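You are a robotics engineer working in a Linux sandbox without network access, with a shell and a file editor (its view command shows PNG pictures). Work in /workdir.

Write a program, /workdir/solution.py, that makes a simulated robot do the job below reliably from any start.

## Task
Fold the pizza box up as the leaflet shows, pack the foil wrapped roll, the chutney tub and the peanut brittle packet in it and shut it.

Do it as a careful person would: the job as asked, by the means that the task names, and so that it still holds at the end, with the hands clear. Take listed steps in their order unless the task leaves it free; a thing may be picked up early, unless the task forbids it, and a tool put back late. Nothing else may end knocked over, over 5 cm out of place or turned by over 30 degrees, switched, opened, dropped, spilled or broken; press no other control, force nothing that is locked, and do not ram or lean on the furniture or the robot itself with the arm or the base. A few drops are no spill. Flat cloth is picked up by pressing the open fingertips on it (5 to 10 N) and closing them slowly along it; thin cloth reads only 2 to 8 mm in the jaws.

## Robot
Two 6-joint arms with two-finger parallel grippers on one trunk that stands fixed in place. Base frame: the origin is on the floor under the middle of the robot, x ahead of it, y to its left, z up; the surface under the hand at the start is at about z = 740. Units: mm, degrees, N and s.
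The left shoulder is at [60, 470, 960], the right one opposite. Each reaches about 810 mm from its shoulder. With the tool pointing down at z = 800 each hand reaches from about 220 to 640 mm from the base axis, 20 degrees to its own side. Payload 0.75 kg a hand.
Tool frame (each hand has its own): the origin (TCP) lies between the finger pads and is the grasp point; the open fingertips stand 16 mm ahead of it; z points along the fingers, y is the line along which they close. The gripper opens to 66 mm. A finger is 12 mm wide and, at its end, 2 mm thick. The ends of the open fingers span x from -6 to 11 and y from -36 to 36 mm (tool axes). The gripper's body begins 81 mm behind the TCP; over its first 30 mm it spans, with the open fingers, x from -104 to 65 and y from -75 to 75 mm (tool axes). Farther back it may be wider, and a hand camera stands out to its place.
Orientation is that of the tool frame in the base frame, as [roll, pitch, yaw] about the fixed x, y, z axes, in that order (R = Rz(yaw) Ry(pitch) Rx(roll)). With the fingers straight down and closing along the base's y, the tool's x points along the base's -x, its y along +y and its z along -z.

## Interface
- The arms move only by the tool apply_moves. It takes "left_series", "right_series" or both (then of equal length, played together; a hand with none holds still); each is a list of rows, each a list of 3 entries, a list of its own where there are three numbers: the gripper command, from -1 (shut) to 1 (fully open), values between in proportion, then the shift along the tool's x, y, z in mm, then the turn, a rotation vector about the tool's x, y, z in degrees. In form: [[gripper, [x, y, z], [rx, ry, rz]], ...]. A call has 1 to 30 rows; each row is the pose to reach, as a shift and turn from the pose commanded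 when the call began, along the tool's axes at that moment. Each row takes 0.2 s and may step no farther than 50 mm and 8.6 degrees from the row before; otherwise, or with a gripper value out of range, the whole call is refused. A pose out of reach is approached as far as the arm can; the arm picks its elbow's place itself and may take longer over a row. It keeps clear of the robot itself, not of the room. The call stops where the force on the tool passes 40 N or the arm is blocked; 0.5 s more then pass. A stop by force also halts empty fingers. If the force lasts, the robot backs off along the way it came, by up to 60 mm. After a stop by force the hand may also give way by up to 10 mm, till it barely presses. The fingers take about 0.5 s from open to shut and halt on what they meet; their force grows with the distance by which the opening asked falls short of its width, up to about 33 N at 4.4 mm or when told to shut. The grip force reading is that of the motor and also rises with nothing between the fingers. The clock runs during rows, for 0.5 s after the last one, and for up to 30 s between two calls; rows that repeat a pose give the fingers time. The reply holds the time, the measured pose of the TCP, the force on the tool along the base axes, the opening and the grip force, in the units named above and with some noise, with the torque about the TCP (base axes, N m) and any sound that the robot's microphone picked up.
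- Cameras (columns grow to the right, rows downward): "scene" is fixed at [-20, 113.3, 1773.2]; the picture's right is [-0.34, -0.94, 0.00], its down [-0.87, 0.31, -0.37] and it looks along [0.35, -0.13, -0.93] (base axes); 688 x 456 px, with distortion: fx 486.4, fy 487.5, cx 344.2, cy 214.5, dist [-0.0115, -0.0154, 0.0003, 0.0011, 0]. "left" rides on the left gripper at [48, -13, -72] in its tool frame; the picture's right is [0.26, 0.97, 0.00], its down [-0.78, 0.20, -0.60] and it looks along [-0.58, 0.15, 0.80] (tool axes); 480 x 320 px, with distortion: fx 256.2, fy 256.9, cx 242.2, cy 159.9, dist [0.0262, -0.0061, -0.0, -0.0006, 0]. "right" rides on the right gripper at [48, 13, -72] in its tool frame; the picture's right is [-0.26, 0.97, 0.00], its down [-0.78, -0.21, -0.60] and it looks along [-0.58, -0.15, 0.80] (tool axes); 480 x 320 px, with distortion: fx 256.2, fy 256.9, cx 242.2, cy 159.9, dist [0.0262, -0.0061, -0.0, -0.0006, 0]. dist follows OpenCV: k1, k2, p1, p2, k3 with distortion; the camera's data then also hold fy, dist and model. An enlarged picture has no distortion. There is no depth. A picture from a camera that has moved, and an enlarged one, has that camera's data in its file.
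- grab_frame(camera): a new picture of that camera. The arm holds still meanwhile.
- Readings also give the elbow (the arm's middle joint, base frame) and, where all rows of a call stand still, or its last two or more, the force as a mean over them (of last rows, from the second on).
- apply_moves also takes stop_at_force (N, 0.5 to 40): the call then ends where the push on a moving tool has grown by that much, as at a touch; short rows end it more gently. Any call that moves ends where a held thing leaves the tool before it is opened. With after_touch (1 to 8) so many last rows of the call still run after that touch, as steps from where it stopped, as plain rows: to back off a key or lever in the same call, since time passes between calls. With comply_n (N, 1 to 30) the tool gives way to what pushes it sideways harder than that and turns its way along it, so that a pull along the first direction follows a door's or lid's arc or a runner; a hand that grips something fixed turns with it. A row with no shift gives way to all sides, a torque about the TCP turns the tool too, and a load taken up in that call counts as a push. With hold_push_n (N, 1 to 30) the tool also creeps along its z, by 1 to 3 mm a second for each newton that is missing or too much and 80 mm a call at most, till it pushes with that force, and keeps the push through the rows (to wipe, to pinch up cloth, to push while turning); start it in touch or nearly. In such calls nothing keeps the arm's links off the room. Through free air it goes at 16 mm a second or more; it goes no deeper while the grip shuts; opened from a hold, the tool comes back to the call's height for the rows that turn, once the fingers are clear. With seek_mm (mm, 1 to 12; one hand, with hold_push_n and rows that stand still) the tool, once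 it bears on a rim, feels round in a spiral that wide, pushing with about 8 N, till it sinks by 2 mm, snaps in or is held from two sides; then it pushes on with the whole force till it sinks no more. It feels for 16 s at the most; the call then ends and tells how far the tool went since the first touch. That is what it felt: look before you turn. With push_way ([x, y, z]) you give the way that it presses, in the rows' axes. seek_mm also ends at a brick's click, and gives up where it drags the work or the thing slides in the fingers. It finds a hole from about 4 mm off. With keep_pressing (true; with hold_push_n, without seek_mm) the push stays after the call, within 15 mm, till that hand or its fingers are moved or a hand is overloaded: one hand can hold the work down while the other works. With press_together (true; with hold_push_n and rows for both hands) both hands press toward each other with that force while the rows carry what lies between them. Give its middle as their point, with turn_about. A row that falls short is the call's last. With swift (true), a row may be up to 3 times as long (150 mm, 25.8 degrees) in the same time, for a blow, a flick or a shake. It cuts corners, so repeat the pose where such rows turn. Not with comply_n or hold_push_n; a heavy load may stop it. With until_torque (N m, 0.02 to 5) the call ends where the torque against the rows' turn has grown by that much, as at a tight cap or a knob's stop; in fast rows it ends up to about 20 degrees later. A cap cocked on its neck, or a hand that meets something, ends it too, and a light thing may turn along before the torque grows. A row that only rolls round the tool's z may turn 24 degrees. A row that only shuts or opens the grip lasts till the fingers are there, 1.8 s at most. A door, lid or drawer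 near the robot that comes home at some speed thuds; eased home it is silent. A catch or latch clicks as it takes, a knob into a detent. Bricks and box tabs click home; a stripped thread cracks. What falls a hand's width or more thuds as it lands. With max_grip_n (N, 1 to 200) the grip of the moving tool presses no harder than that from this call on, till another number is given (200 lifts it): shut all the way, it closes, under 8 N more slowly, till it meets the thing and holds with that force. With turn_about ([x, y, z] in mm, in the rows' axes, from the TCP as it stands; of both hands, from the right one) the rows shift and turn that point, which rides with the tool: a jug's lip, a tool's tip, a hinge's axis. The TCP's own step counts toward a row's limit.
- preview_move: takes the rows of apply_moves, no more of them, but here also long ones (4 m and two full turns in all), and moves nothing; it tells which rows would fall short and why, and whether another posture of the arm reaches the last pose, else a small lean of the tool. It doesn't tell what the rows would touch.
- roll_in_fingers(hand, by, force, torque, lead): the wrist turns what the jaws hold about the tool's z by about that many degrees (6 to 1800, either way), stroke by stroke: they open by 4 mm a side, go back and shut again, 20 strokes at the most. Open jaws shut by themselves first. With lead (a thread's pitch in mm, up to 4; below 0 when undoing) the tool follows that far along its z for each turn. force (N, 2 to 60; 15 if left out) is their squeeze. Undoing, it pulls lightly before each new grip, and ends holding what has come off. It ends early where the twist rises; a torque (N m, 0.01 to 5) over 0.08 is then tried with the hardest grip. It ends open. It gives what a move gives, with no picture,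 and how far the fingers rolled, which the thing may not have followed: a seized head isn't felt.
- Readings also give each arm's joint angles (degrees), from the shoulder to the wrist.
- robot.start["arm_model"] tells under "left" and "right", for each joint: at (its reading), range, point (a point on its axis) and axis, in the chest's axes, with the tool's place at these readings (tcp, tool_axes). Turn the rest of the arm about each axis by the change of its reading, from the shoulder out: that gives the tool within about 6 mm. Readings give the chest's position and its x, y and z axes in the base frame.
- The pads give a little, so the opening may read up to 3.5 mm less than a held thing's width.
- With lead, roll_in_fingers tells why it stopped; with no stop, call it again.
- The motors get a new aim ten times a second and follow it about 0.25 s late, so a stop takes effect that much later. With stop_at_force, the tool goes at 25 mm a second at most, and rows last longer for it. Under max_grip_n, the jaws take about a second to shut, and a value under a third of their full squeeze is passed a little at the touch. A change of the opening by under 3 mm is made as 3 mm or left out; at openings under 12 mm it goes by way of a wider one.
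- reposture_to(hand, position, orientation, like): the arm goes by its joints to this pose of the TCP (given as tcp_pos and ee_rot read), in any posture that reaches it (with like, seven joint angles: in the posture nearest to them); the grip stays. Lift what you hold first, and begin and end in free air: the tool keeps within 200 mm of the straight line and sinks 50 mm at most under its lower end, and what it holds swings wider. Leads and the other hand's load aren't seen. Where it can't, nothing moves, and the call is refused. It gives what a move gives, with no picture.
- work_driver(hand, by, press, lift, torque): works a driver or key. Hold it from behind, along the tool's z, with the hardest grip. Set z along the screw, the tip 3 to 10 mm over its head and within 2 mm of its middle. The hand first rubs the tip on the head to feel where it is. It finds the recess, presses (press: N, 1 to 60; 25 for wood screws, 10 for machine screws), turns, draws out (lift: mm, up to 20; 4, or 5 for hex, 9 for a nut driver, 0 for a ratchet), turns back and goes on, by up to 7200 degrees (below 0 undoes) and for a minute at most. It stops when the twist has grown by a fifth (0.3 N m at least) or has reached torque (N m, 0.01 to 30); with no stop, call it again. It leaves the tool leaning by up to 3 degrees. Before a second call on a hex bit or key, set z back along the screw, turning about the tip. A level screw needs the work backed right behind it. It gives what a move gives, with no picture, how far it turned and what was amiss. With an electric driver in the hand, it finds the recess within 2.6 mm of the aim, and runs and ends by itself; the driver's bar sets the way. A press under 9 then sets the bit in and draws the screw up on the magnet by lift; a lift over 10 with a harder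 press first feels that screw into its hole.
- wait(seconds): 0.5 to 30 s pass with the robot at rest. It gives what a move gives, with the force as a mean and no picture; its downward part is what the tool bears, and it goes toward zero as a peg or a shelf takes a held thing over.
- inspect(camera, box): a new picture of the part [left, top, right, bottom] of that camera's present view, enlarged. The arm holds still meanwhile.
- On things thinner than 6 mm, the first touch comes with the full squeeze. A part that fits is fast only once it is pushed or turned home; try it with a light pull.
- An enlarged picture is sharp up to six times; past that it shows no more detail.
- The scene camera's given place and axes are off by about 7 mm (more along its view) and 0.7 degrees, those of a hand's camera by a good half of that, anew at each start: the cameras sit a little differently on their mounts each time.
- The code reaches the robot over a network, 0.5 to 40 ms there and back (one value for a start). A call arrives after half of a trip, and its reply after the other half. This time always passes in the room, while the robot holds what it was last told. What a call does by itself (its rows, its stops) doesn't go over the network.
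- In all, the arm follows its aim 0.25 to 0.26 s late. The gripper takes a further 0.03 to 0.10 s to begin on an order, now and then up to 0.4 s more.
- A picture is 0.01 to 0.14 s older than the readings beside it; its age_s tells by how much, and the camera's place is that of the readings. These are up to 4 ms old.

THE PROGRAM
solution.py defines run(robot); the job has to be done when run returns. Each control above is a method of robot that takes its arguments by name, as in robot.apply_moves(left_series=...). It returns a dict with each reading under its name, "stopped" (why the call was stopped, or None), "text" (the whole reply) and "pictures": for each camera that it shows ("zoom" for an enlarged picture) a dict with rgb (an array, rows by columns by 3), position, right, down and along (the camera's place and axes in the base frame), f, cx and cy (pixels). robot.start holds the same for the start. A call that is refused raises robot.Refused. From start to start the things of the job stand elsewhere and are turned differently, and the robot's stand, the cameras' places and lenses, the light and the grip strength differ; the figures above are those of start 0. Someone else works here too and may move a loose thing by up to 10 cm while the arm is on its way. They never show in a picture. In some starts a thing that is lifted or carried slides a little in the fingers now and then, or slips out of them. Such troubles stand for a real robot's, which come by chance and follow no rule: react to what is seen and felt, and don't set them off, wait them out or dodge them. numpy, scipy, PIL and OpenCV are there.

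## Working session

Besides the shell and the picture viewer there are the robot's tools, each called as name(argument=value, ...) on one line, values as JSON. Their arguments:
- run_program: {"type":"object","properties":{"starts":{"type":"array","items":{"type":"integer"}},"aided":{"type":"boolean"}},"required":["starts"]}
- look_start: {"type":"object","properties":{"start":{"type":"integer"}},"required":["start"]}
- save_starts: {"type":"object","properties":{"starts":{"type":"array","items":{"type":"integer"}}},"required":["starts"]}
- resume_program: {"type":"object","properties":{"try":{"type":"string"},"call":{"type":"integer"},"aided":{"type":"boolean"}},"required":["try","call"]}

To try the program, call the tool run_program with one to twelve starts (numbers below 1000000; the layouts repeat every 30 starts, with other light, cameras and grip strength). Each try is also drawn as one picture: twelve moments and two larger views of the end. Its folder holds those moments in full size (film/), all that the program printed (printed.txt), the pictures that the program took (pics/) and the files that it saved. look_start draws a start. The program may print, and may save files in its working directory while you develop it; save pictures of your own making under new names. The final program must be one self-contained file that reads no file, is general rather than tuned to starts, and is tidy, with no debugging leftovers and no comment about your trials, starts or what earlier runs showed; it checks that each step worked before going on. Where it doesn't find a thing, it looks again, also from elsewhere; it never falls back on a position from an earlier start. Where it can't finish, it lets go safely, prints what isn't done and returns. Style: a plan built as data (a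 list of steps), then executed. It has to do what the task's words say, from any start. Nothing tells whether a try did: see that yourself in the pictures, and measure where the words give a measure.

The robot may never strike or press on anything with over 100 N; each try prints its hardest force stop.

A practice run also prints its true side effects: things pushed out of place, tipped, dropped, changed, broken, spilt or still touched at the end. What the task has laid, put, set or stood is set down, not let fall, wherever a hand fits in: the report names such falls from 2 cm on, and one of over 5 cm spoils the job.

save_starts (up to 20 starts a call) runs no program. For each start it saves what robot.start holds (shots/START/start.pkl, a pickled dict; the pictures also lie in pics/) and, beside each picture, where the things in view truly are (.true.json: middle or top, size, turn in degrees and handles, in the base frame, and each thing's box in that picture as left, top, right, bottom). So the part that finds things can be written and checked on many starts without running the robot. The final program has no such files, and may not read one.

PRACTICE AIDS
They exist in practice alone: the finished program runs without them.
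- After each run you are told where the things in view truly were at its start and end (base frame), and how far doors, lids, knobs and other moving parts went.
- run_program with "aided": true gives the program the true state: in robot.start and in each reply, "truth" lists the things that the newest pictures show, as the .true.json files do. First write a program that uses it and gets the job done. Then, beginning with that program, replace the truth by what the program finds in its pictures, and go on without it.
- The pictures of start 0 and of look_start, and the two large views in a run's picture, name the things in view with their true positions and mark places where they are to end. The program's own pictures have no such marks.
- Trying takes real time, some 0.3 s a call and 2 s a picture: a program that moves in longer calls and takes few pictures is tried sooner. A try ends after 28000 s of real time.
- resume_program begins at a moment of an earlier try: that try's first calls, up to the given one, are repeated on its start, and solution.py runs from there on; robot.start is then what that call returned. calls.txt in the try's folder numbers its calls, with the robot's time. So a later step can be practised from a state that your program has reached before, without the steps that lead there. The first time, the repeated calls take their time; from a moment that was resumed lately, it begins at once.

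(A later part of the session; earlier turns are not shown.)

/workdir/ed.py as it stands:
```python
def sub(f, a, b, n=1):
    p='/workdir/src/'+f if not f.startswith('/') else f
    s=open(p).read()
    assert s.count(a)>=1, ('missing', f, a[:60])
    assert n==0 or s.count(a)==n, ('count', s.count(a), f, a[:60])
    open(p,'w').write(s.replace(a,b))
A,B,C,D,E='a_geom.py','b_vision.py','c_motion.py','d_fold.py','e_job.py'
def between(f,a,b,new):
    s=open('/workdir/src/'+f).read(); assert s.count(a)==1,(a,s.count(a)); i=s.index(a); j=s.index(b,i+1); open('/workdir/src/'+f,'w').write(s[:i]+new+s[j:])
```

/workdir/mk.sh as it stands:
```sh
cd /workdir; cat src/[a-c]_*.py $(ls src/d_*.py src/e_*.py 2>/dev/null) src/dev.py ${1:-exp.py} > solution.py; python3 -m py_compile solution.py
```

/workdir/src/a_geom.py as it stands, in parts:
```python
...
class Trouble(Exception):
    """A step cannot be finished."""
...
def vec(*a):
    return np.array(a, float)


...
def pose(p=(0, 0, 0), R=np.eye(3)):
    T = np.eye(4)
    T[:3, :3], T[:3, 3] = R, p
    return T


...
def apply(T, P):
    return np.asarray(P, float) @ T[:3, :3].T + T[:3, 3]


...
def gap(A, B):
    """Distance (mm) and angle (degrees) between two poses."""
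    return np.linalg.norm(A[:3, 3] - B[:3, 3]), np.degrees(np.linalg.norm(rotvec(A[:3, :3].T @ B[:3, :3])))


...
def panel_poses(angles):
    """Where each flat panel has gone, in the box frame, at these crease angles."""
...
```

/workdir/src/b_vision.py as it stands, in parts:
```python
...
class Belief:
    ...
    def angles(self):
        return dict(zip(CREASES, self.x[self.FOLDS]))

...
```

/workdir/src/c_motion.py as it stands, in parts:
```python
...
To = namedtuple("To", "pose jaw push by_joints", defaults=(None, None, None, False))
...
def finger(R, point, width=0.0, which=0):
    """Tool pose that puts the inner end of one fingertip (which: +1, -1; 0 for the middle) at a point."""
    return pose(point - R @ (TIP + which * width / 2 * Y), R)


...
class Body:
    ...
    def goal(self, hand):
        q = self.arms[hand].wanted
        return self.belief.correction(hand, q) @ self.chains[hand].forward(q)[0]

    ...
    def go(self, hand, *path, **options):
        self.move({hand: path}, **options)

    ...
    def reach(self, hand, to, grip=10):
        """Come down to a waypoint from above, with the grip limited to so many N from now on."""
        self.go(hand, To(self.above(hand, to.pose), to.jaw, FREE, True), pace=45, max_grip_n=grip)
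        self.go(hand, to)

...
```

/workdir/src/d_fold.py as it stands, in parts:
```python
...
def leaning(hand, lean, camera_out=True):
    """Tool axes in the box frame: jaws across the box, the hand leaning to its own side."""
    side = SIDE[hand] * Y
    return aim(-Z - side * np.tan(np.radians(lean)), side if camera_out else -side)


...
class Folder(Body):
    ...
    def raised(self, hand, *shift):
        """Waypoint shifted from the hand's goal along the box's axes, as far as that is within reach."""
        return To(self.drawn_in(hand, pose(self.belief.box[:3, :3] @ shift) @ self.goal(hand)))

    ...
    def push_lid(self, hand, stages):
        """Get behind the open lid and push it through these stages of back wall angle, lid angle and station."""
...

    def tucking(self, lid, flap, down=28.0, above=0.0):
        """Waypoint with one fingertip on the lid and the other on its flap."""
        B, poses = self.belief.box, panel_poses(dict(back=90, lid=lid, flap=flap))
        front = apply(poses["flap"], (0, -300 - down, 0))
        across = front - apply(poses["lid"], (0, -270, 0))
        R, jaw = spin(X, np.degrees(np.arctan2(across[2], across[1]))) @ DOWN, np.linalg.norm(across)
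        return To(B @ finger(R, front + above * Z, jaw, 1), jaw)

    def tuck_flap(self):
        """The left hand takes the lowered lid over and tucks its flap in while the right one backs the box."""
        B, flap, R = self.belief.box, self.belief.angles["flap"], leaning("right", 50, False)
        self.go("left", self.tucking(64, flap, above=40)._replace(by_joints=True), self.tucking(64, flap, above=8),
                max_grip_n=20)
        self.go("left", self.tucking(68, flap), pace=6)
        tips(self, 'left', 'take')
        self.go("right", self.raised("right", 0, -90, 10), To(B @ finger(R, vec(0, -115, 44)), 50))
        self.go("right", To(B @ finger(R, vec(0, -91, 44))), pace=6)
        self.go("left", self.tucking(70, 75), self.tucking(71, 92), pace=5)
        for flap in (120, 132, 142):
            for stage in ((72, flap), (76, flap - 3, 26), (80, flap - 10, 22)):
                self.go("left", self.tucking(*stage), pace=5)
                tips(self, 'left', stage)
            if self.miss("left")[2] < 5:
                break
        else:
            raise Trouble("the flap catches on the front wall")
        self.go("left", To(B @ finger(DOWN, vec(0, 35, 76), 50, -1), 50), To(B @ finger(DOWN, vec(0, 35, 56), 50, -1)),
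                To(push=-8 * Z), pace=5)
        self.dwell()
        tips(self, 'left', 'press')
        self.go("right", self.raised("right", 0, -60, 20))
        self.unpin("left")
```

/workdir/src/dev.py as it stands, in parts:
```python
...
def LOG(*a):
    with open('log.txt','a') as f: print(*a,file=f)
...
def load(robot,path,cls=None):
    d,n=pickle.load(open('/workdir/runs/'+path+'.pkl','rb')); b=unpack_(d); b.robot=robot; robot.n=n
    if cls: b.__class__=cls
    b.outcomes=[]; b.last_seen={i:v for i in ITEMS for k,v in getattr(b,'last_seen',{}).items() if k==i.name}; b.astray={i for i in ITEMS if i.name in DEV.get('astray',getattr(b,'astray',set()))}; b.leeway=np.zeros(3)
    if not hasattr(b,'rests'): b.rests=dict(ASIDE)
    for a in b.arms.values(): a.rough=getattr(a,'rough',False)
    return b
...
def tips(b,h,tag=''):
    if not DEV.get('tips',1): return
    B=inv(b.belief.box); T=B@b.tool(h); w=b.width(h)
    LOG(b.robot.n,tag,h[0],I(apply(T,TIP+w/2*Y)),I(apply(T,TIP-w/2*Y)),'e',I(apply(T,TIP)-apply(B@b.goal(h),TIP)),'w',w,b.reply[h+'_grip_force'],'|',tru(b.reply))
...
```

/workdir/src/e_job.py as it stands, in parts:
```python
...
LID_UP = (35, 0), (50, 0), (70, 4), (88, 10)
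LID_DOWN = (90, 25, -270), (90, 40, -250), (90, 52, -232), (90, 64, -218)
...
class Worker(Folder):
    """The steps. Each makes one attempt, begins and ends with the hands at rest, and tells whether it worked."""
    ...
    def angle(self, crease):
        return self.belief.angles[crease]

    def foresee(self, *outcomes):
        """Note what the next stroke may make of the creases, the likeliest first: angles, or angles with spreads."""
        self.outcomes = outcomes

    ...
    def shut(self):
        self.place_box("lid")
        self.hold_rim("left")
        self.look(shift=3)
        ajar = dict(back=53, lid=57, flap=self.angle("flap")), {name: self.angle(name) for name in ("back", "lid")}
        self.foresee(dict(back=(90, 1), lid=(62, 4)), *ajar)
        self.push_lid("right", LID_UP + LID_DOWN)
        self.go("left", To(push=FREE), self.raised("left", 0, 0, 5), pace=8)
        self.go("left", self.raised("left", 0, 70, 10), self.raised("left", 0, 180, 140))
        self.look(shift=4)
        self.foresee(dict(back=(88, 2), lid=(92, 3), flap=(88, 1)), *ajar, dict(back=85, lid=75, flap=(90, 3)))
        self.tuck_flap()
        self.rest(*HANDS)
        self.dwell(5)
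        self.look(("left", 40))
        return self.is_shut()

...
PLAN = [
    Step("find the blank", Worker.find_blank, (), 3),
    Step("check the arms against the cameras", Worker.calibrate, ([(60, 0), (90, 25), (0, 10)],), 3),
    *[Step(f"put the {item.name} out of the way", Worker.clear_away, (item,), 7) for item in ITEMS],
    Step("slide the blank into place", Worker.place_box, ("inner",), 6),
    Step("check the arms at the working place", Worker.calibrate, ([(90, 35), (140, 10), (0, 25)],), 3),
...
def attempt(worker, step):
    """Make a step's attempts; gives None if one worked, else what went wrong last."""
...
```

run_program(starts=[186,187,188,189,190,191,192,193,194,195,196,197], aided=true)

```text
start 186: the program ran to its end; ended at 1758 s after 797 calls; force stops 0; side effects: none; picture: runs/132_start186/film.png
truly, at the start (base frame, mm): pizza box middle [445.0, -153.0, 741.0], turned 171.0 degrees; foil wrapped roll middle [532.0, 95.0, 752.0], turned 56.0 degrees; pizza box inside top [445.0, -154.0, 743.0], turned 171.0 degrees; chutney tub middle [352.0, 74.0, 752.0], turned -47.0 degrees; peanut brittle packet middle [390.0, 207.0, 749.0], turned -50.0 degrees; pizza box right side middle [339.0, -137.0, 741.0], turned to -0.0 degrees (shut 90.0, open 0.0); pizza box right front ear middle [356.0, -25.0, 741.0], turned to -0.0 degrees (shut 90.0, open 0.0); pizza box right back ear middle [322.0, -247.0, 741.0], turned to 0.0 degrees (shut 90.0, open 0.0); pizza box front wall middle [462.0, -42.0, 741.0], turned to -0.0 degrees (shut 90.0, open 0.0); pizza box back wall middle [428.0, -264.0, 741.0], turned to -0.0 degrees (shut 90.0, open 0.0); pizza box wall top middle [466.0, -13.0, 741.0], turned to -0.0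 degrees (shut 90.0, open 0.0); pizza box inner wall middle [471.0, 15.0, 741.0], turned to -0.0 degrees (shut 90.0, open 0.0); pizza box left side middle [551.0, -169.0, 741.0], turned to -0.0 degrees (shut 90.0, open 0.0); pizza box right lid wing middle [316.0, -358.0, 741.0], turned to 0.0 degrees (shut 90.0, open 0.0); pizza box left front ear middle [568.0, -58.0, 741.0], turned to -0.0 degrees (shut 90.0, open 0.0); pizza box left back ear middle [534.0, -279.0, 741.0], turned to 0.0 degrees (shut 90.0, open 0.0)
truly, at the end (base frame, mm): pizza box wall top middle [370.0, 130.0, 792.0], turned to 92.0 degrees (shut 90.0, open 0.0); pizza box right front ear middle [317.0, 130.0, 767.0], turned to 89.6 degrees (shut 90.0, open 0.0); pizza box front wall middle [370.0, 133.0, 767.0], turned to 89.5 degrees (shut 90.0, open 0.0)
truly, parts that move: pizza box right side turns from 90 (shut) to 0 (open) degrees: -0 at the start, -0 to 139.1 on the way, 89.5 at the end; pizza box right front ear turns from 90 (shut) to 0 (open) degrees: -0 at the start, -9.2 to 142.9 on the way, 89.6 at the end; pizza box right back ear turns from 90 (shut) to 0 (open) degrees: 0 at the start, -9.2 to 147.7 on the way, 89.5 at the end; pizza box front wall turns from 90 (shut) to 0 (open) degrees: -0 at the start, -0.2 to 90.7 on the way, 89.5 at the end; pizza box back wall turns from 90 (shut) to 0 (open) degrees: -0 at the start, -1.2 to 90.5 on the way, 88.2 at the end; pizza box wall top turns from 90 (shut) to 0 (open) degrees: -0 at the start, -0.5 to 93.9 on the way, 92 at the end; pizza box inner wall turns from 90 (shut) to 0 (open) degrees: -0 at the start, -0 to 143.3 on the way, 88.5 at the end; pizza box left side turns from 90 (shut) to 0 (open) degrees: -0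 at the start, -0 to 141.2 on the way, 89.5 at the end

start 187: the program ran to its end; ended at 1834 s after 818 calls; force stops 0; side effects: none; picture: runs/132_start187/film.png
truly, at the start (base frame, mm): pizza box middle [381.0, -192.0, 741.0], turned 150.0 degrees; foil wrapped roll middle [437.0, 108.0, 752.0], turned 105.0 degrees; pizza box inside top [380.0, -193.0, 743.0], turned 150.0 degrees; chutney tub middle [355.0, 216.0, 752.0], turned 121.0 degrees; peanut brittle packet middle [298.0, 75.0, 749.0], turned 148.0 degrees; pizza box right front ear middle [345.0, -40.0, 741.0], turned to -0.0 degrees (shut 90.0, open 0.0); pizza box inner wall middle [466.0, -45.0, 741.0], turned to -0.0 degrees (shut 90.0, open 0.0); pizza box wall top middle [452.0, -70.0, 741.0], turned to -0.0 degrees (shut 90.0, open 0.0); pizza box front wall middle [437.0, -95.0, 741.0], turned to -0.0 degrees (shut 90.0, open 0.0); pizza box back wall middle [324.0, -288.0, 741.0], turned to -0.0 degrees (shut 90.0, open 0.0); pizza box right side middle [288.0, -137.0, 741.0], turned to -0.0 degrees (shut 90.0, open 0.0); pizza box left side middle [473.0, -246.0, 741.0], turned to -0.0 degrees (shut 90.0, open 0.0); pizza box right back ear middle [232.0, -234.0, 741.0], turned to 0.0 degrees (shut 90.0, open 0.0); pizza box left back ear middle [416.0, -342.0, 741.0], turned to 0.0 degrees (shut 90.0, open 0.0); pizza box lid middle [270.0, -381.0, 741.0], turned to 0.0 degrees (shut 90.0, open 0.0); pizza box left front ear middle [530.0, -149.0, 741.0], turned to -0.0 degrees (shut 90.0, open 0.0)
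truly, at the end (base frame, mm): pizza box middle [365.0, 47.0, 741.0], turned 180.0 degrees; pizza box wall top middle [365.0, 130.0, 792.0], turned to 93.4 degrees (shut 90.0, open 0.0); pizza box right front ear middle [313.0, 131.0, 767.0], turned to 89.6 degrees (shut 90.0, open 0.0); pizza box front wall middle [365.0, 134.0, 767.0], turned to 89.5 degrees (shut 90.0, open 0.0)
truly, parts that move: pizza box right front ear turns from 90 (shut) to 0 (open) degrees: -0 at the start, -15.9 to 142.9 on the way, 89.6 at the end; pizza box inner wall turns from 90 (shut) to 0 (open) degrees: -0 at the start, -0 to 142.4 on the way, 87.1 at the end; pizza box wall top turns from 90 (shut) to 0 (open) degrees: -0 at the start, -0.5 to 93.9 on the way, 93.4 at the end; pizza box front wall turns from 90 (shut) to 0 (open) degrees: -0 at the start, -0.2 to 90.7 on the way, 89.5 at the end; pizza box back wall turns from 90 (shut) to 0 (open) degrees: -0 at the start, -1.1 to 90.5 on the way, 87.6 at the end; pizza box right side turns from 90 (shut) to 0 (open) degrees: -0 at the start, -0 to 142 on the way, 89.7 at the end; pizza box left side turns from 90 (shut) to 0 (open) degrees: -0 at the start, -0 to 139.1 on the way, 89.7 at the end; pizza box right back ear turns from 90 (shut) to 0 (open) degrees: 0 at the start, -15.8 to 144.2 on the way, 89.7 at the end

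start 188: the program ran to its end; ended at 1951 s after 907 calls; force stops 0; side effects: none; picture: runs/132_start188/film.png
truly, at the start (base frame, mm): pizza box middle [357.0, -74.0, 741.0], turned -172.0 degrees; foil wrapped roll middle [578.0, 120.0, 752.0], turned 4.0 degrees; pizza box inside top [358.0, -76.0, 743.0], turned -172.0 degrees; chutney tub middle [468.0, 161.0, 752.0], turned -41.0 degrees; peanut brittle packet middle [299.0, 203.0, 749.0], turned -84.0 degrees; pizza box right side middle [251.0, -90.0, 741.0], turned to -0.0 degrees (shut 90.0, open 0.0); pizza box back wall middle [373.0, -186.0, 741.0], turned to -0.0 degrees (shut 90.0, open 0.0); pizza box front wall middle [341.0, 37.0, 741.0], turned to -0.0 degrees (shut 90.0, open 0.0); pizza box left side middle [463.0, -59.0, 741.0], turned to -0.0 degrees (shut 90.0, open 0.0); pizza box right back ear middle [267.0, -200.0, 741.0], turned to 0.0 degrees (shut 90.0, open 0.0); pizza box wall top middle [337.0, 65.0, 741.0], turned to -0.0 degrees (shut 90.0, open 0.0); pizza box inner wall middle [333.0, 93.0, 741.0], turned to -0.0 degrees (shut 90.0, open 0.0); pizza box right front ear middle [235.0, 22.0, 741.0], turned to -0.0 degrees (shut 90.0, open 0.0); pizza box left back ear middle [479.0, -170.0, 741.0], turned to 0.0 degrees (shut 90.0, open 0.0); pizza box left front ear middle [447.0, 52.0, 741.0], turned to -0.0 degrees (shut 90.0, open 0.0); pizza box lid middle [389.0, -291.0, 741.0], turned to 0.0 degrees (shut 90.0, open 0.0)
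truly, at the end (base frame, mm): pizza box wall top middle [370.0, 132.0, 792.0], turned to 90.8 degrees (shut 90.0, open 0.0); pizza box right front ear middle [317.0, 131.0, 767.0], turned to 89.6 degrees (shut 90.0, open 0.0); pizza box front wall middle [370.0, 135.0, 767.0], turned to 89.5 degrees (shut 90.0, open 0.0)
truly, parts that move: pizza box right side turns from 90 (shut) to 0 (open) degrees: -0 at the start, -0 to 137 on the way, 89.4 at the end; pizza box back wall turns from 90 (shut) to 0 (open) degrees: -0 at the start, -1.4 to 90.5 on the way, 89 at the end; pizza box front wall turns from 90 (shut) to 0 (open) degrees: -0 at the start, -0.2 to 90.6 on the way, 89.5 at the end; pizza box left side turns from 90 (shut) to 0 (open) degrees: -0 at the start, -0 to 141.5 on the way, 89.4 at the end; pizza box right back ear turns from 90 (shut) to 0 (open) degrees: 0 at the start, -4.9 to 146.3 on the way, 89.5 at the end; pizza box wall top turns from 90 (shut) to 0 (open) degrees: -0 at the start, -0.3 to 90.8 on the way, 90.8 at the end; pizza box inner wall turns from 90 (shut) to 0 (open) degrees: -0 at the start, -0 to 142 on the way, 89.7 at the end; pizza box right front ear turns from 90 (shut) to 0 (open) degrees: -0 at the start, -5 to 144.2 on the way, 89.6 at the end

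start 189: the program ran to its end; ended at 1777 s after 809 calls; force stops 0; side effects: none; picture: runs/132_start189/film.png
truly, at the start (base frame, mm): pizza box middle [277.0, -153.0, 741.0], turned -171.0 degrees; foil wrapped roll middle [505.0, 9.0, 752.0], turned -13.0 degrees; pizza box inside top [277.0, -155.0, 743.0], turned -171.0 degrees; chutney tub middle [289.0, 113.0, 752.0], turned 10.0 degrees; peanut brittle packet middle [394.0, 191.0, 749.0], turned -137.0 degrees; pizza box left back ear middle [400.0, -248.0, 741.0], turned to 0.0 degrees (shut 90.0, open 0.0); pizza box inner wall middle [251.0, 14.0, 741.0], turned to -0.0 degrees (shut 90.0, open 0.0); pizza box left front ear middle [366.0, -26.0, 741.0], turned to -0.0 degrees (shut 90.0, open 0.0); pizza box left lid wing middle [406.0, -359.0, 741.0], turned to 0.0 degrees (shut 90.0, open 0.0); pizza box wall top middle [256.0, -14.0, 741.0], turned to -0.0 degrees (shut 90.0, open 0.0); pizza box back wall middle [294.0, -264.0, 741.0], turned to -0.0 degrees (shut 90.0, open 0.0); pizza box front wall middle [260.0, -42.0, 741.0], turned to -0.0 degrees (shut 90.0, open 0.0); pizza box left side middle [383.0, -137.0, 741.0], turned to -0.0 degrees (shut 90.0, open 0.0); pizza box lid middle [310.0, -370.0, 741.0], turned to 0.0 degrees (shut 90.0, open 0.0); pizza box right back ear middle [188.0, -280.0, 741.0], turned to 0.0 degrees (shut 90.0, open 0.0); pizza box lid flap middle [326.0, -471.0, 741.0], turned to 0.0 degrees (shut 90.0, open 0.0)
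truly, at the end (base frame, mm): pizza box middle [376.0, 45.0, 741.0], turned 180.0 degrees; pizza box wall top middle [376.0, 129.0, 792.0], turned to 90.8 degrees (shut 90.0, open 0.0); pizza box right front ear middle [324.0, 129.0, 767.0], turned to 89.6 degrees (shut 90.0, open 0.0); pizza box front wall middle [377.0, 132.0, 767.0], turned to 89.5 degrees (shut 90.0, open 0.0)
truly, parts that move: pizza box left back ear turns from 90 (shut) to 0 (open) degrees: 0 at the start, -14.9 to 146.1 on the way, 89.5 at the end; pizza box inner wall turns from 90 (shut) to 0 (open) degrees: -0 at the start, -0 to 141.2 on the way, 89.7 at the end; pizza box left front ear turns from 90 (shut) to 0 (open) degrees: -0 at the start, -15 to 143.5 on the way, 89.6 at the end; pizza box left lid wing turns from 90 (shut) to 0 (open) degrees: 0 at the start, 0 to 161.3 on the way, 94.4 at the end; pizza box wall top turns from 90 (shut) to 0 (open) degrees: -0 at the start, -0.4 to 90.8 on the way, 90.8 at the end; pizza box back wall turns from 90 (shut) to 0 (open) degrees: -0 at the start, -1 to 90.5 on the way, 87.5 at the end; pizza box front wall turns from 90 (shut) to 0 (open) degrees: -0 at the start, -0.2 to 90.7 on the way, 89.5 at the end; pizza box left side turns from 90 (shut) to 0 (open) degrees: -0 at the start, -0 to 141.8 on the way, 89.3 at the end

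start 190: the program ran to its end; ended at 1745 s after 799 calls; force stops 1, the hardest at 40 N; side effects: none; picture: runs/132_start190/film.png
truly, at the start (base frame, mm): pizza box middle [451.0, -312.0, 741.0], turned 175.0 degrees; foil wrapped roll middle [543.0, 10.0, 752.0], turned -71.0 degrees; pizza box inside top [451.0, -314.0, 743.0], turned 175.0 degrees; chutney tub middle [329.0, -65.0, 752.0], turned 83.0 degrees; peanut brittle packet middle [321.0, 198.0, 749.0], turned -89.0 degrees; pizza box inner wall middle [465.0, -143.0, 741.0], turned to -0.0 degrees (shut 90.0, open 0.0); pizza box right side middle [344.0, -303.0, 741.0], turned to -0.0 degrees (shut 90.0, open 0.0); pizza box right front ear middle [354.0, -191.0, 741.0], turned to -0.0 degrees (shut 90.0, open 0.0); pizza box front wall middle [460.0, -201.0, 741.0], turned to -0.0 degrees (shut 90.0, open 0.0); pizza box back wall middle [442.0, -424.0, 741.0], turned to -0.0 degrees (shut 90.0, open 0.0); pizza box wall top middle [463.0, -172.0, 741.0], turned to -0.0 degrees (shut 90.0, open 0.0); pizza box left side middle [558.0, -321.0, 741.0], turned to -0.0 degrees (shut 90.0, open 0.0); pizza box right back ear middle [335.0, -415.0, 741.0], turned to 0.0 degrees (shut 90.0, open 0.0); pizza box left front ear middle [567.0, -209.0, 741.0], turned to -0.0 degrees (shut 90.0, open 0.0); pizza box left back ear middle [548.0, -433.0, 741.0], turned to 0.0 degrees (shut 90.0, open 0.0); pizza box lid middle [433.0, -531.0, 741.0], turned to 0.0 degrees (shut 90.0, open 0.0)
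truly, at the end (base frame, mm): pizza box middle [369.0, 48.0, 741.0], turned -179.0 degrees; pizza box wall top middle [368.0, 132.0, 792.0], turned to 93.4 degrees (shut 90.0, open 0.0); pizza box front wall middle [368.0, 135.0, 767.0], turned to 89.5 degrees (shut 90.0, open 0.0)
truly, parts that move: pizza box inner wall turns from 90 (shut) to 0 (open) degrees: -0 at the start, -0 to 137.2 on the way, 87.1 at the end; pizza box right side turns from 90 (shut) to 0 (open) degrees: -0 at the start, -0 to 143.6 on the way, 89.7 at the end; pizza box right front ear turns from 90 (shut) to 0 (open) degrees: -0 at the start, -20.3 to 144.6 on the way, 89.6 at the end; pizza box front wall turns from 90 (shut) to 0 (open) degrees: -0 at the start, -0.3 to 90.6 on the way, 89.5 at the end; pizza box back wall turns from 90 (shut) to 0 (open) degrees: -0 at the start, -1.2 to 90.5 on the way, 87.6 at the end; pizza box wall top turns from 90 (shut) to 0 (open) degrees: -0 at the start, -0.9 to 94.3 on the way, 93.4 at the end; pizza box left side turns from 90 (shut) to 0 (open) degrees: -0 at the start, -0 to 140.7 on the way, 89.7 at the end; pizza box right back ear turns from 90 (shut) to 0 (open) degrees: 0 at the start, -20.3 to 144.5 on the way, 89.8 at the end

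start 191: the program ran to its end; ended at 1941 s after 860 calls; force stops 0; side effects: none; picture: runs/132_start191/film.png
truly, at the start (base frame, mm): pizza box middle [383.0, -116.0, 741.0], turned 176.0 degrees; foil wrapped roll middle [588.0, 205.0, 752.0], turned 161.0 degrees; pizza box inside top [383.0, -118.0, 743.0], turned 176.0 degrees; chutney tub middle [416.0, 208.0, 752.0], turned -101.0 degrees; peanut brittle packet middle [579.0, 107.0, 749.0], turned 173.0 degrees; pizza box back wall middle [375.0, -228.0, 741.0], turned to -0.0 degrees (shut 90.0, open 0.0); pizza box left side middle [490.0, -123.0, 741.0], turned to -0.0 degrees (shut 90.0, open 0.0); pizza box right side middle [276.0, -109.0, 741.0], turned to -0.0 degrees (shut 90.0, open 0.0); pizza box left back ear middle [482.0, -235.0, 741.0], turned to 0.0 degrees (shut 90.0, open 0.0); pizza box front wall middle [390.0, -4.0, 741.0], turned to -0.0 degrees (shut 90.0, open 0.0); pizza box right back ear middle [269.0, -220.0, 741.0], turned to 0.0 degrees (shut 90.0, open 0.0); pizza box wall top middle [392.0, 25.0, 741.0], turned to -0.0 degrees (shut 90.0, open 0.0); pizza box left front ear middle [497.0, -11.0, 741.0], turned to -0.0 degrees (shut 90.0, open 0.0); pizza box right front ear middle [284.0, 3.0, 741.0], turned to -0.0 degrees (shut 90.0, open 0.0); pizza box lid middle [368.0, -335.0, 741.0], turned to 0.0 degrees (shut 90.0, open 0.0); pizza box inner wall middle [394.0, 53.0, 741.0], turned to -0.0 degrees (shut 90.0, open 0.0)
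truly, at the end (base frame, mm): pizza box middle [370.0, 44.0, 741.0], turned 180.0 degrees; pizza box wall top middle [370.0, 128.0, 792.0], turned to 93.2 degrees (shut 90.0, open 0.0); pizza box front wall middle [371.0, 131.0, 767.0], turned to 89.5 degrees (shut 90.0, open 0.0)
truly, parts that move: pizza box back wall turns from 90 (shut) to 0 (open) degrees: -0 at the start, -1.2 to 90.5 on the way, 88 at the end; pizza box left side turns from 90 (shut) to 0 (open) degrees: -0 at the start, -0 to 141.4 on the way, 89.6 at the end; pizza box right side turns from 90 (shut) to 0 (open) degrees: -0 at the start, -0 to 140.4 on the way, 89.6 at the end; pizza box left back ear turns from 90 (shut) to 0 (open) degrees: 0 at the start, -14.1 to 144.7 on the way, 89.5 at the end; pizza box front wall turns from 90 (shut) to 0 (open) degrees: -0 at the start, -0.2 to 90.7 on the way, 89.5 at the end; pizza box right back ear turns from 90 (shut) to 0 (open) degrees: 0 at the start, -12 to 146.4 on the way, 89.5 at the end; pizza box wall top turns from 90 (shut) to 0 (open) degrees: -0 at the start, -0.5 to 93.8 on the way, 93.2 at the end; pizza box left front ear turns from 90 (shut) to 0 (open) degrees: -0 at the start, -14.2 to 146.1 on the way, 89.6 at the end

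start 192: the program ran to its end; ended at 1781 s after 822 calls; force stops 0; side effects: none; picture: runs/132_start192/film.png
truly, at the start (base frame, mm): pizza box middle [351.0, -114.0, 741.0], turned 169.0 degrees; foil wrapped roll middle [561.0, 99.0, 752.0], turned -66.0 degrees; pizza box inside top [350.0, -116.0, 743.0], turned 169.0 degrees; chutney tub middle [433.0, 130.0, 752.0], turned 48.0 degrees; peanut brittle packet middle [314.0, 213.0, 749.0], turned 140.0 degrees; pizza box right side middle [246.0, -93.0, 741.0], turned to -0.0 degrees (shut 90.0, open 0.0); pizza box inner wall middle [384.0, 52.0, 741.0], turned to -0.0 degrees (shut 90.0, open 0.0); pizza box back wall middle [328.0, -224.0, 741.0], turned to -0.0 degrees (shut 90.0, open 0.0); pizza box wall top middle [379.0, 24.0, 741.0], turned to -0.0 degrees (shut 90.0, open 0.0); pizza box right back ear middle [224.0, -202.0, 741.0], turned to 0.0 degrees (shut 90.0, open 0.0); pizza box right front ear middle [268.0, 18.0, 741.0], turned to -0.0 degrees (shut 90.0, open 0.0); pizza box left side middle [456.0, -135.0, 741.0], turned to -0.0 degrees (shut 90.0, open 0.0); pizza box front wall middle [373.0, -4.0, 741.0], turned to -0.0 degrees (shut 90.0, open 0.0); pizza box left back ear middle [433.0, -245.0, 741.0], turned to 0.0 degrees (shut 90.0, open 0.0); pizza box left front ear middle [478.0, -25.0, 741.0], turned to -0.0 degrees (shut 90.0, open 0.0); pizza box lid middle [307.0, -329.0, 741.0], turned to 0.0 degrees (shut 90.0, open 0.0)
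truly, at the end (base frame, mm): pizza box middle [367.0, 43.0, 741.0], turned 179.0 degrees; pizza box wall top middle [370.0, 126.0, 792.0], turned to 94.5 degrees (shut 90.0, open 0.0); pizza box front wall middle [370.0, 130.0, 767.0], turned to 89.5 degrees (shut 90.0, open 0.0)
truly, parts that move: pizza box right side turns from 90 (shut) to 0 (open) degrees: -0 at the start, -0.1 to 138.9 on the way, 89.8 at the end; pizza box inner wall turns from 90 (shut) to 0 (open) degrees: -0 at the start, -0 to 139.3 on the way, 85.8 at the end; pizza box back wall turns from 90 (shut) to 0 (open) degrees: -0 at the start, -1 to 90.5 on the way, 87.5 at the end; pizza box wall top turns from 90 (shut) to 0 (open) degrees: -0 at the start, -1 to 94.6 on the way, 94.5 at the end; pizza box right back ear turns from 90 (shut) to 0 (open) degrees: 0 at the start, -8.8 to 148.3 on the way, 89.7 at the end; pizza box right front ear turns from 90 (shut) to 0 (open) degrees: -0 at the start, -8.9 to 143.8 on the way, 89.6 at the end; pizza box left side turns from 90 (shut) to 0 (open) degrees: -0 at the start, -0 to 141.8 on the way, 89.8 at the end; pizza box front wall turns from 90 (shut) to 0 (open) degrees: -0 at the start, -0.4 to 90.6 on the way, 89.5 at the end

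start 193: the program ran to its end; ended at 1943 s after 900 calls; force stops 1, the hardest at 40 N; side effects: none; picture: runs/132_start193/film.png
truly, at the start (base frame, mm): pizza box middle [279.0, -183.0, 741.0], turned -154.0 degrees; foil wrapped roll middle [420.0, 125.0, 752.0], turned -85.0 degrees; pizza box inside top [280.0, -184.0, 743.0], turned -154.0 degrees; chutney tub middle [400.0, 248.0, 752.0], turned 36.0 degrees; peanut brittle packet middle [286.0, 116.0, 749.0], turned -137.0 degrees; pizza box left side middle [376.0, -135.0, 741.0], turned to -0.0 degrees (shut 90.0, open 0.0); pizza box left front ear middle [326.0, -34.0, 741.0], turned to -0.0 degrees (shut 90.0, open 0.0); pizza box front wall middle [230.0, -82.0, 741.0], turned to -0.0 degrees (shut 90.0, open 0.0); pizza box left back ear middle [425.0, -236.0, 741.0], turned to 0.0 degrees (shut 90.0, open 0.0); pizza box back wall middle [329.0, -283.0, 741.0], turned to -0.0 degrees (shut 90.0, open 0.0); pizza box wall top middle [217.0, -56.0, 741.0], turned to -0.0 degrees (shut 90.0, open 0.0); pizza box right side middle [183.0, -230.0, 741.0], turned to 0.0 degrees (shut 90.0, open 0.0); pizza box inner wall middle [205.0, -30.0, 741.0], turned to -0.0 degrees (shut 90.0, open 0.0); pizza box right back ear middle [233.0, -330.0, 741.0], turned to 0.0 degrees (shut 90.0, open 0.0); pizza box lid middle [376.0, -379.0, 741.0], turned to 0.0 degrees (shut 90.0, open 0.0); pizza box left lid wing middle [464.0, -340.0, 741.0], turned to 0.0 degrees (shut 90.0, open 0.0)
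truly, at the end (base frame, mm): pizza box middle [375.0, 47.0, 741.0], turned -179.0 degrees; peanut brittle packet middle [340.0, 73.0, 752.0], turned -89.0 degrees; leaflet middle [617.0, -354.0, 873.0], turned -91.0 degrees; pizza box wall top middle [374.0, 131.0, 792.0], turned to 93.3 degrees (shut 90.0, open 0.0); pizza box right front ear middle [322.0, 130.0, 767.0], turned to 89.6 degrees (shut 90.0, open 0.0); pizza box front wall middle [374.0, 134.0, 767.0], turned to 89.5 degrees (shut 90.0, open 0.0)
truly, parts that move: pizza box left side turns from 90 (shut) to 0 (open) degrees: -0 at the start, -0 to 139.1 on the way, 89.6 at the end; pizza box left front ear turns from 90 (shut) to 0 (open) degrees: -0 at the start, -9.2 to 143.4 on the way, 89.6 at the end; pizza box front wall turns from 90 (shut) to 0 (open) degrees: -0 at the start, -0.2 to 90.6 on the way, 89.5 at the end; pizza box left back ear turns from 90 (shut) to 0 (open) degrees: 0 at the start, -9.2 to 145 on the way, 89.4 at the end; pizza box back wall turns from 90 (shut) to 0 (open) degrees: -0 at the start, -1.2 to 90.5 on the way, 87.6 at the end; pizza box wall top turns from 90 (shut) to 0 (open) degrees: -0 at the start, -0.4 to 93.9 on the way, 93.3 at the end; pizza box right side turns from 90 (shut) to 0 (open) degrees: 0 at the start, 0 to 143.6 on the way, 89.6 at the end; pizza box inner wall turns from 90 (shut) to 0 (open) degrees: -0 at the start, -0 to 141.1 on the way, 87.2 at the end

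start 194: the program ran to its end; ended at 1999 s after 867 calls; force stops 0; side effects: none; picture: runs/132_start194/film.png
truly, at the start (base frame, mm): pizza box middle [409.0, -250.0, 741.0], turned -150.0 degrees; foil wrapped roll middle [494.0, 48.0, 752.0], turned -174.0 degrees; pizza box inside top [410.0, -251.0, 743.0], turned -150.0 degrees; chutney tub middle [293.0, -22.0, 752.0], turned 48.0 degrees; peanut brittle packet middle [476.0, 177.0, 749.0], turned -72.0 degrees; pizza box front wall middle [354.0, -152.0, 741.0], turned to -0.0 degrees (shut 90.0, open 0.0); pizza box wall top middle [340.0, -127.0, 741.0], turned to -0.0 degrees (shut 90.0, open 0.0); pizza box inner wall middle [325.0, -102.0, 741.0], turned to -0.0 degrees (shut 90.0, open 0.0); pizza box right front ear middle [261.0, -205.0, 741.0], turned to -0.0 degrees (shut 90.0, open 0.0); pizza box left front ear middle [447.0, -99.0, 741.0], turned to -0.0 degrees (shut 90.0, open 0.0); pizza box right side middle [316.0, -303.0, 741.0], turned to -0.0 degrees (shut 90.0, open 0.0); pizza box left side middle [503.0, -197.0, 741.0], turned to -0.0 degrees (shut 90.0, open 0.0); pizza box back wall middle [465.0, -347.0, 741.0], turned to -0.0 degrees (shut 90.0, open 0.0); pizza box right back ear middle [372.0, -400.0, 741.0], turned to 0.0 degrees (shut 90.0, open 0.0); pizza box left back ear middle [558.0, -294.0, 741.0], turned to 0.0 degrees (shut 90.0, open 0.0); leaflet middle [712.0, -281.0, 873.0], turned -74.0 degrees
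truly, at the end (base frame, mm): pizza box wall top middle [381.0, 124.0, 792.0], turned to 91.9 degrees (shut 90.0, open 0.0); pizza box right front ear middle [329.0, 125.0, 767.0], turned to 89.6 degrees (shut 90.0, open 0.0)
truly, parts that move: pizza box front wall turns from 90 (shut) to 0 (open) degrees: -0 at the start, -0.2 to 90.6 on the way, 89.5 at the end; pizza box wall top turns from 90 (shut) to 0 (open) degrees: -0 at the start, -0.5 to 94.2 on the way, 91.9 at the end; pizza box inner wall turns from 90 (shut) to 0 (open) degrees: -0 at the start, -0 to 142.1 on the way, 88.6 at the end; pizza box right front ear turns from 90 (shut) to 0 (open) degrees: -0 at the start, -18.1 to 145 on the way, 89.6 at the end; pizza box left front ear turns from 90 (shut) to 0 (open) degrees: -0 at the start, -17.7 to 144.3 on the way, 89.6 at the end; pizza box right side turns from 90 (shut) to 0 (open) degrees: -0 at the start, -0 to 142.8 on the way, 89.5 at the end; pizza box left side turns from 90 (shut) to 0 (open) degrees: -0 at the start, -0 to 142.7 on the way, 89.5 at the end; pizza box back wall turns from 90 (shut) to 0 (open) degrees: -0 at the start, -1.3 to 90.5 on the way, 88.6 at the end

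start 195: the program ran to its end; ended at 1856 s after 872 calls; force stops 0; side effects: none; picture: runs/132_start195/film.png
truly, at the start (base frame, mm): pizza box middle [326.0, -214.0, 741.0], turned 176.0 degrees; foil wrapped roll middle [442.0, 170.0, 752.0], turned -71.0 degrees; pizza box inside top [326.0, -216.0, 743.0], turned 176.0 degrees; chutney tub middle [386.0, 30.0, 752.0], turned -7.0 degrees; peanut brittle packet middle [248.0, 192.0, 749.0], turned -26.0 degrees; pizza box inner wall middle [337.0, -45.0, 741.0], turned to -0.0 degrees (shut 90.0, open 0.0); pizza box wall top middle [336.0, -73.0, 741.0], turned to -0.0 degrees (shut 90.0, open 0.0); pizza box front wall middle [334.0, -102.0, 741.0], turned to -0.0 degrees (shut 90.0, open 0.0); pizza box right front ear middle [227.0, -95.0, 741.0], turned to -0.0 degrees (shut 90.0, open 0.0); pizza box right side middle [220.0, -207.0, 741.0], turned to -0.0 degrees (shut 90.0, open 0.0); pizza box left front ear middle [441.0, -109.0, 741.0], turned to -0.0 degrees (shut 90.0, open 0.0); pizza box left side middle [433.0, -221.0, 741.0], turned to -0.0 degrees (shut 90.0, open 0.0); pizza box back wall middle [319.0, -326.0, 741.0], turned to -0.0 degrees (shut 90.0, open 0.0); pizza box left back ear middle [426.0, -333.0, 741.0], turned to 0.0 degrees (shut 90.0, open 0.0); leaflet middle [626.0, -267.0, 873.0], turned -99.0 degrees; pizza box lid middle [312.0, -433.0, 741.0], turned to 0.0 degrees (shut 90.0, open 0.0)
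truly, at the end (base frame, mm): pizza box wall top middle [377.0, 124.0, 793.0], turned to 89.8 degrees (shut 90.0, open 0.0); pizza box right front ear middle [325.0, 124.0, 767.0], turned to 89.6 degrees (shut 90.0, open 0.0); pizza box front wall middle [377.0, 127.0, 767.0], turned to 89.5 degrees (shut 90.0, open 0.0)
truly, parts that move: pizza box inner wall turns from 90 (shut) to 0 (open) degrees: -0 at the start, -0 to 142.9 on the way, 90.7 at the end; pizza box wall top turns from 90 (shut) to 0 (open) degrees: -0 at the start, -0.8 to 92.5 on the way, 89.8 at the end; pizza box front wall turns from 90 (shut) to 0 (open) degrees: -0 at the start, -0.3 to 90.6 on the way, 89.5 at the end; pizza box right front ear turns from 90 (shut) to 0 (open) degrees: -0 at the start, -15.8 to 143.2 on the way, 89.6 at the end; pizza box right side turns from 90 (shut) to 0 (open) degrees: -0 at the start, -0 to 142 on the way, 89.3 at the end; pizza box left front ear turns from 90 (shut) to 0 (open) degrees: -0 at the start, -14.1 to 143.3 on the way, 89.6 at the end; pizza box left side turns from 90 (shut) to 0 (open) degrees: -0 at the start, -0 to 141.4 on the way, 89.3 at the end; pizza box back wall turns from 90 (shut) to 0 (open) degrees: -0 at the start, -1.3 to 90.5 on the way, 87.9 at the end

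start 196: the program ran to its end; ended at 1830 s after 831 calls; force stops 0; side effects: none; picture: runs/132_start196/film.png
truly, at the start (base frame, mm): pizza box middle [300.0, -158.0, 741.0], turned 169.0 degrees; foil wrapped roll middle [477.0, 59.0, 752.0], turned -162.0 degrees; pizza box inside top [299.0, -159.0, 743.0], turned 169.0 degrees; chutney tub middle [277.0, 141.0, 752.0], turned -104.0 degrees; peanut brittle packet middle [492.0, 228.0, 749.0], turned 106.0 degrees; pizza box front wall middle [321.0, -47.0, 741.0], turned to -0.0 degrees (shut 90.0, open 0.0); pizza box left side middle [405.0, -178.0, 741.0], turned to -0.0 degrees (shut 90.0, open 0.0); pizza box wall top middle [327.0, -19.0, 741.0], turned to -0.0 degrees (shut 90.0, open 0.0); pizza box left front ear middle [426.0, -68.0, 741.0], turned to -0.0 degrees (shut 90.0, open 0.0); pizza box inner wall middle [332.0, 9.0, 741.0], turned to -0.0 degrees (shut 90.0, open 0.0); pizza box right side middle [195.0, -137.0, 741.0], turned to -0.0 degrees (shut 90.0, open 0.0); pizza box right front ear middle [216.0, -27.0, 741.0], turned to -0.0 degrees (shut 90.0, open 0.0); pizza box back wall middle [278.0, -268.0, 741.0], turned to -0.0 degrees (shut 90.0, open 0.0); pizza box left back ear middle [383.0, -288.0, 741.0], turned to 0.0 degrees (shut 90.0, open 0.0); pizza box right back ear middle [173.0, -247.0, 741.0], turned to 0.0 degrees (shut 90.0, open 0.0); pizza box lid middle [258.0, -373.0, 741.0], turned to 0.0 degrees (shut 90.0, open 0.0)
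truly, at the end (base frame, mm): pizza box middle [377.0, 46.0, 741.0], turned 179.0 degrees; pizza box wall top middle [378.0, 130.0, 793.0], turned to 89.6 degrees (shut 90.0, open 0.0); pizza box right front ear middle [326.0, 130.0, 767.0], turned to 89.6 degrees (shut 90.0, open 0.0); pizza box front wall middle [378.0, 133.0, 767.0], turned to 89.5 degrees (shut 90.0, open 0.0)
truly, parts that move: pizza box front wall turns from 90 (shut) to 0 (open) degrees: -0 at the start, -0.2 to 90.6 on the way, 89.5 at the end; pizza box left side turns from 90 (shut) to 0 (open) degrees: -0 at the start, -0 to 142.1 on the way, 89.2 at the end; pizza box wall top turns from 90 (shut) to 0 (open) degrees: -0 at the start, -0.5 to 93.3 on the way, 89.6 at the end; pizza box left front ear turns from 90 (shut) to 0 (open) degrees: -0 at the start, -15.9 to 144.8 on the way, 89.6 at the end; pizza box inner wall turns from 90 (shut) to 0 (open) degrees: -0 at the start, -0 to 140.7 on the way, 90.9 at the end; pizza box right side turns from 90 (shut) to 0 (open) degrees: -0 at the start, -0 to 139.5 on the way, 89.2 at the end; pizza box right front ear turns from 90 (shut) to 0 (open) degrees: -0 at the start, -10.2 to 143.8 on the way, 89.6 at the end; pizza box back wall turns from 90 (shut) to 0 (open) degrees: -0 at the start, -1 to 90.5 on the way, 88.7 at the end

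start 197: the program ran to its end; ended at 1888 s after 862 calls; force stops 1, the hardest at 40 N; side effects: none; picture: runs/132_start197/film.png
truly, at the start (base frame, mm): pizza box middle [390.0, -135.0, 741.0], turned 153.0 degrees; foil wrapped roll middle [609.0, 164.0, 752.0], turned 8.0 degrees; pizza box inside top [389.0, -136.0, 743.0], turned 153.0 degrees; chutney tub middle [403.0, 207.0, 752.0], turned -120.0 degrees; peanut brittle packet middle [313.0, 93.0, 749.0], turned -36.0 degrees; pizza box right front ear middle [345.0, 14.0, 741.0], turned to -0.0 degrees (shut 90.0, open 0.0); pizza box inner wall middle [466.0, 17.0, 741.0], turned to -0.0 degrees (shut 90.0, open 0.0); pizza box right side middle [294.0, -86.0, 741.0], turned to -0.0 degrees (shut 90.0, open 0.0); pizza box wall top middle [454.0, -9.0, 741.0], turned to -0.0 degrees (shut 90.0, open 0.0); pizza box front wall middle [441.0, -34.0, 741.0], turned to -0.0 degrees (shut 90.0, open 0.0); pizza box right back ear middle [244.0, -186.0, 741.0], turned to 0.0 degrees (shut 90.0, open 0.0); pizza box back wall middle [340.0, -235.0, 741.0], turned to -0.0 degrees (shut 90.0, open 0.0); pizza box right lid wing middle [203.0, -290.0, 741.0], turned to 0.0 degrees (shut 90.0, open 0.0); pizza box left side middle [486.0, -183.0, 741.0], turned to -0.0 degrees (shut 90.0, open 0.0); pizza box left front ear middle [536.0, -82.0, 741.0], turned to -0.0 degrees (shut 90.0, open 0.0); pizza box lid middle [291.0, -330.0, 741.0], turned to -0.0 degrees (shut 90.0, open 0.0)
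truly, at the end (base frame, mm): pizza box middle [370.0, 42.0, 741.0], turned 179.0 degrees; pizza box wall top middle [370.0, 126.0, 793.0], turned to 90.4 degrees (shut 90.0, open 0.0); pizza box right front ear middle [318.0, 126.0, 767.0], turned to 89.6 degrees (shut 90.0, open 0.0); pizza box front wall middle [371.0, 129.0, 767.0], turned to 89.5 degrees (shut 90.0, open 0.0)
truly, parts that move: pizza box right front ear turns from 90 (shut) to 0 (open) degrees: -0 at the start, -12.7 to 144 on the way, 89.6 at the end; pizza box inner wall turns from 90 (shut) to 0 (open) degrees: -0 at the start, -0 to 141 on the way, 90.1 at the end; pizza box right side turns from 90 (shut) to 0 (open) degrees: -0 at the start, -0 to 140.7 on the way, 89.3 at the end; pizza box wall top turns from 90 (shut) to 0 (open) degrees: -0 at the start, -0.7 to 93.6 on the way, 90.4 at the end; pizza box front wall turns from 90 (shut) to 0 (open) degrees: -0 at the start, -0.2 to 90.6 on the way, 89.5 at the end; pizza box right back ear turns from 90 (shut) to 0 (open) degrees: 0 at the start, -12.7 to 144.5 on the way, 89.5 at the end; pizza box back wall turns from 90 (shut) to 0 (open) degrees: -0 at the start, -1.2 to 90.5 on the way, 88.1 at the end; pizza box right lid wing turns from 90 (shut) to 0 (open) degrees: 0 at the start, 0 to 156.6 on the way, 88.9 at the end
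```

```bash
cd /workdir; for d in runs/132_start*; do echo "$d $(tail -2 $d/log.txt | head -1) | retries: $(grep -E '^== [0-9]+\.[2-9]' $d/log.txt | cut -d' ' -f2 | tr '\n' ' ') | wings $(awk '/== 17\./,/== 19\./' $d/log.txt | grep -A1 ' over r' | grep -oE '(nw|fw)=[0-9]+' | tr '\n' ' ') | $(awk '/== 25\./,/DONE/' $d/log.txt | grep -E ' press l' | cut -d'|' -f2)"; grep -B2 -E "^TROUBLE" $d/log.txt | grep -v "^--" | cut -c1-170; done
```

```text
runs/132_start186 DONE call 797 | retries:  | wings nw=158 nw=94 fw=158 fw=94  |  370,46,741 0 t0 back=89 lid=92 flap=88 
runs/132_start187 DONE call 818 | retries:  | wings nw=164 nw=97 fw=151 fw=90  |  365,47,741 0 t0 lid=93 flap=87 
runs/132_start188 DONE call 907 | retries:  | wings nw=160 nw=95 fw=159 fw=95  |  371,48,741 1 t0 lid=90 flap=89 
runs/132_start189 DONE call 809 | retries:  | wings nw=159 nw=94 fw=161 fw=97  |  376,45,741 0 t0 lid=92 flap=87 
runs/132_start190 DONE call 799 | retries: 11.2  | wings nw=157 nw=93 fw=160 fw=96  |  369,48,741 1 t0 back=88 lid=92 flap=87 
295 pin r 30,-2,3 -34,-2,3 e -2,-2,-3 w 63.7 0.1 | 370,-79,741 -5 t0 nbe=84 
STOP 296 stopped in row 30 (right hand): the force on the tool passed its limit at 40 N (the readings are from after th
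TROUBLE 296 stopped in row 30 (right hand): the force on the tool passed its limit at 40 N (the readings are from after the stop)
runs/132_start191 DONE call 860 | retries:  | wings nw=158 nw=93 fw=159 fw=95  |  370,44,741 0 t0 lid=92 flap=88 
runs/132_start192 DONE call 822 | retries: 2.2  | wings nw=154 nw=91 fw=156 fw=93  |  368,43,741 -1 t0 lid=92 flap=88 
36 lowered l 141,230,9 187,264,9 e 0,-3,2 w 56.9 0.1 | 351,-114,741 -11 t0 
38 took l 164,253,10 164,253,10 e 0,2,3 w 0.0 0.1 | 
TROUBLE 38 the fingers missed the foil wrapped roll
runs/132_start193 DONE call 900 | retries: 4.2 5.2  | wings nw=162 nw=96 fw=162 fw=97  |  375,47,741 1 t0 lid=92 flap=88 
53 took l 158,246,5 133,283,5 e -1,1,-1 w 44.3 5.7 | 
STOP 54 stopped in row 12 (left hand): the held thing left the tool; the commanded pose is now the measured one
TROUBLE 54 stopped in row 12 (left hand): the held thing left the tool
81 pin r 61,-1,3 -5,-1,4 e -2,-1,-2 w 65.8 0.0 | 
STOP 85 stopped in row 25 (right hand): the force on the tool passed its limit at 40 N (the readings are from after th
TROUBLE 85 stopped in row 25 (right hand): the force on the tool passed its limit at 40 N (the readings are from after the stop)
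runs/132_start194 DONE call 867 | retries: 5.2  | wings nw=160 nw=95 fw=152 fw=91  |  379,40,741 -1 t0 lid=92 flap=88 
149 dragged r 22,-40,3 -42,-29,3 e -1,9,-3 w 65.8 0.0 | 377,-56,741 6 t0 
154 look 100 100 375,-56,6 e-4,2,0
TROUBLE 154 the box does not slide into place
runs/132_start195 DONE call 872 | retries: 3.2  | wings nw=161 nw=96 fw=150 fw=89  |  376,40,741 -1 t0 lid=92 flap=88 
54 lowered l 42,279,6 45,215,6 e 0,1,0 w 63.7 0.1 | 
55 took l 42,248,2 42,248,2 e -2,2,-4 w 0.0 26.0 | 
TROUBLE 55 the fingers missed the chutney tub
runs/132_start196 DONE call 831 | retries: 2.2  | wings nw=151 nw=89 fw=159 fw=95  |  377,46,741 0 t0 back=89 lid=90 flap=90 
39 took l 138,234,7 121,265,7 e -2,2,1 w 35.0 4.5 | 
STOP 40 stopped in row 7 (left hand): the held thing left the tool; the commanded pose is now the measured one
TROUBLE 40 stopped in row 7 (left hand): the held thing left the tool
runs/132_start197 DONE call 862 | retries: 5.2  | wings nw=157 nw=93 fw=156 fw=93  |  370,42,741 -1 t0 lid=92 flap=88 
66 pin r 31,-2,2 -35,-3,2 e -2,-3,-4 w 66.0 0.0 | 
STOP 67 stopped in row 29 (right hand): the force on the tool passed its limit at 40 N (the readings are from after th
TROUBLE 67 stopped in row 29 (right hand): the force on the tool passed its limit at 40 N (the readings are from after the stop)
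```

```bash
cd /workdir && cp -r src bak/src132 && cat > tmp/e1.py <<'EOF'
from ed import *
sub(D, '''    def tucking(self, lid, flap, down=28.0, above=0.0):''', '''    def on_back(self, hand, back, off=3.0):
        """Waypoint with both fingertips on the outside of the back wall."""
        point = apply(panel_poses(dict(back=back))["back"], (0, -129, -off))
        return To(self.belief.box @ finger(leaning(hand, np.interp(back, (50, 90), (45, 50)), False), point), 50)

    def push_back(self, hand):
        """Stand the back wall upright by pushing on it."""
        back = self.belief.angles["back"]
        near = self.on_back(hand, back, 12)
        self.reach(hand, near._replace(pose=near.pose @ pose(-80 * Z)))
        self.go(hand, near, *[self.on_back(hand, angle) for angle in np.linspace(back, 90, 5)], pace=10)
        tips(self, hand, 'backed')

    def tucking(self, lid, flap, down=28.0, above=0.0):''')
sub(D, '''        B, flap, R = self.belief.box, self.belief.angles["flap"], leaning("right", 50, False)
        self.go("left", self.tucking(64, flap, above=40)._replace(by_joints=True), self.tucking(64, flap, above=8),
                max_grip_n=20)
''', '''        B, flap, lid = self.belief.box, self.belief.angles["flap"], min(64, self.belief.angles["lid"] + 2)
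        self.go("left", self.tucking(lid, flap, above=40)._replace(by_joints=True), self.tucking(lid, flap, above=8),
                max_grip_n=20)
''')
sub(D, '''        self.go("right", self.raised("right", 0, -90, 10), To(B @ finger(R, vec(0, -115, 44)), 50))
        self.go("right", To(B @ finger(R, vec(0, -91, 44))), pace=6)
''', '''        if gap(self.goal("right"), self.on_back("right", 90).pose)[0] > 20:
            self.go("right", self.raised("right", 0, -90, 10), self.on_back("right", 90, 27))
        self.go("right", self.on_back("right", 90), pace=6)
''')
sub(E, '''        self.foresee(dict(back=(90, 1), lid=(62, 4)), *ajar)
        self.push_lid("right", LID_UP + LID_DOWN)
''', '''        if self.angle("lid") < 35:
            self.foresee(dict(back=(90, 1), lid=(62, 4)), *ajar)
            self.push_lid("right", LID_UP + LID_DOWN)
        else:       # a lid that has been bent before would give way sooner than the back wall
            self.foresee(dict(back=(90, 1), lid=(self.angle("lid") + 5, 6)), *ajar)
            self.push_back("right")
''')
EOF
PYTHONPATH=. python3 tmp/e1.py && grep "== 25" runs/132_start186/log.txt runs/132_start189/log.txt && cat > exp.py <<'EOF'

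def main(robot):
    DEV['most']=3; DEV['tips']=1
    w=load(robot,'132_start186/s25',Worker)
    real=Worker.tuck_flap
    def bad(self):
        Worker.tuck_flap=real
        raise Trouble('forced')
    Worker.tuck_flap=bad
    for step in PLAN[25:]:
        t=attempt(w,step)
        if t: LOG('FAILED',t); return
    LOG('DONE')
EOF
sh mk.sh
```

```text
runs/132_start186/log.txt:== 25.1 shut the lid (call 750, 1646s)
runs/132_start189/log.txt:== 25.1 shut the lid (call 762, 1667s)
```

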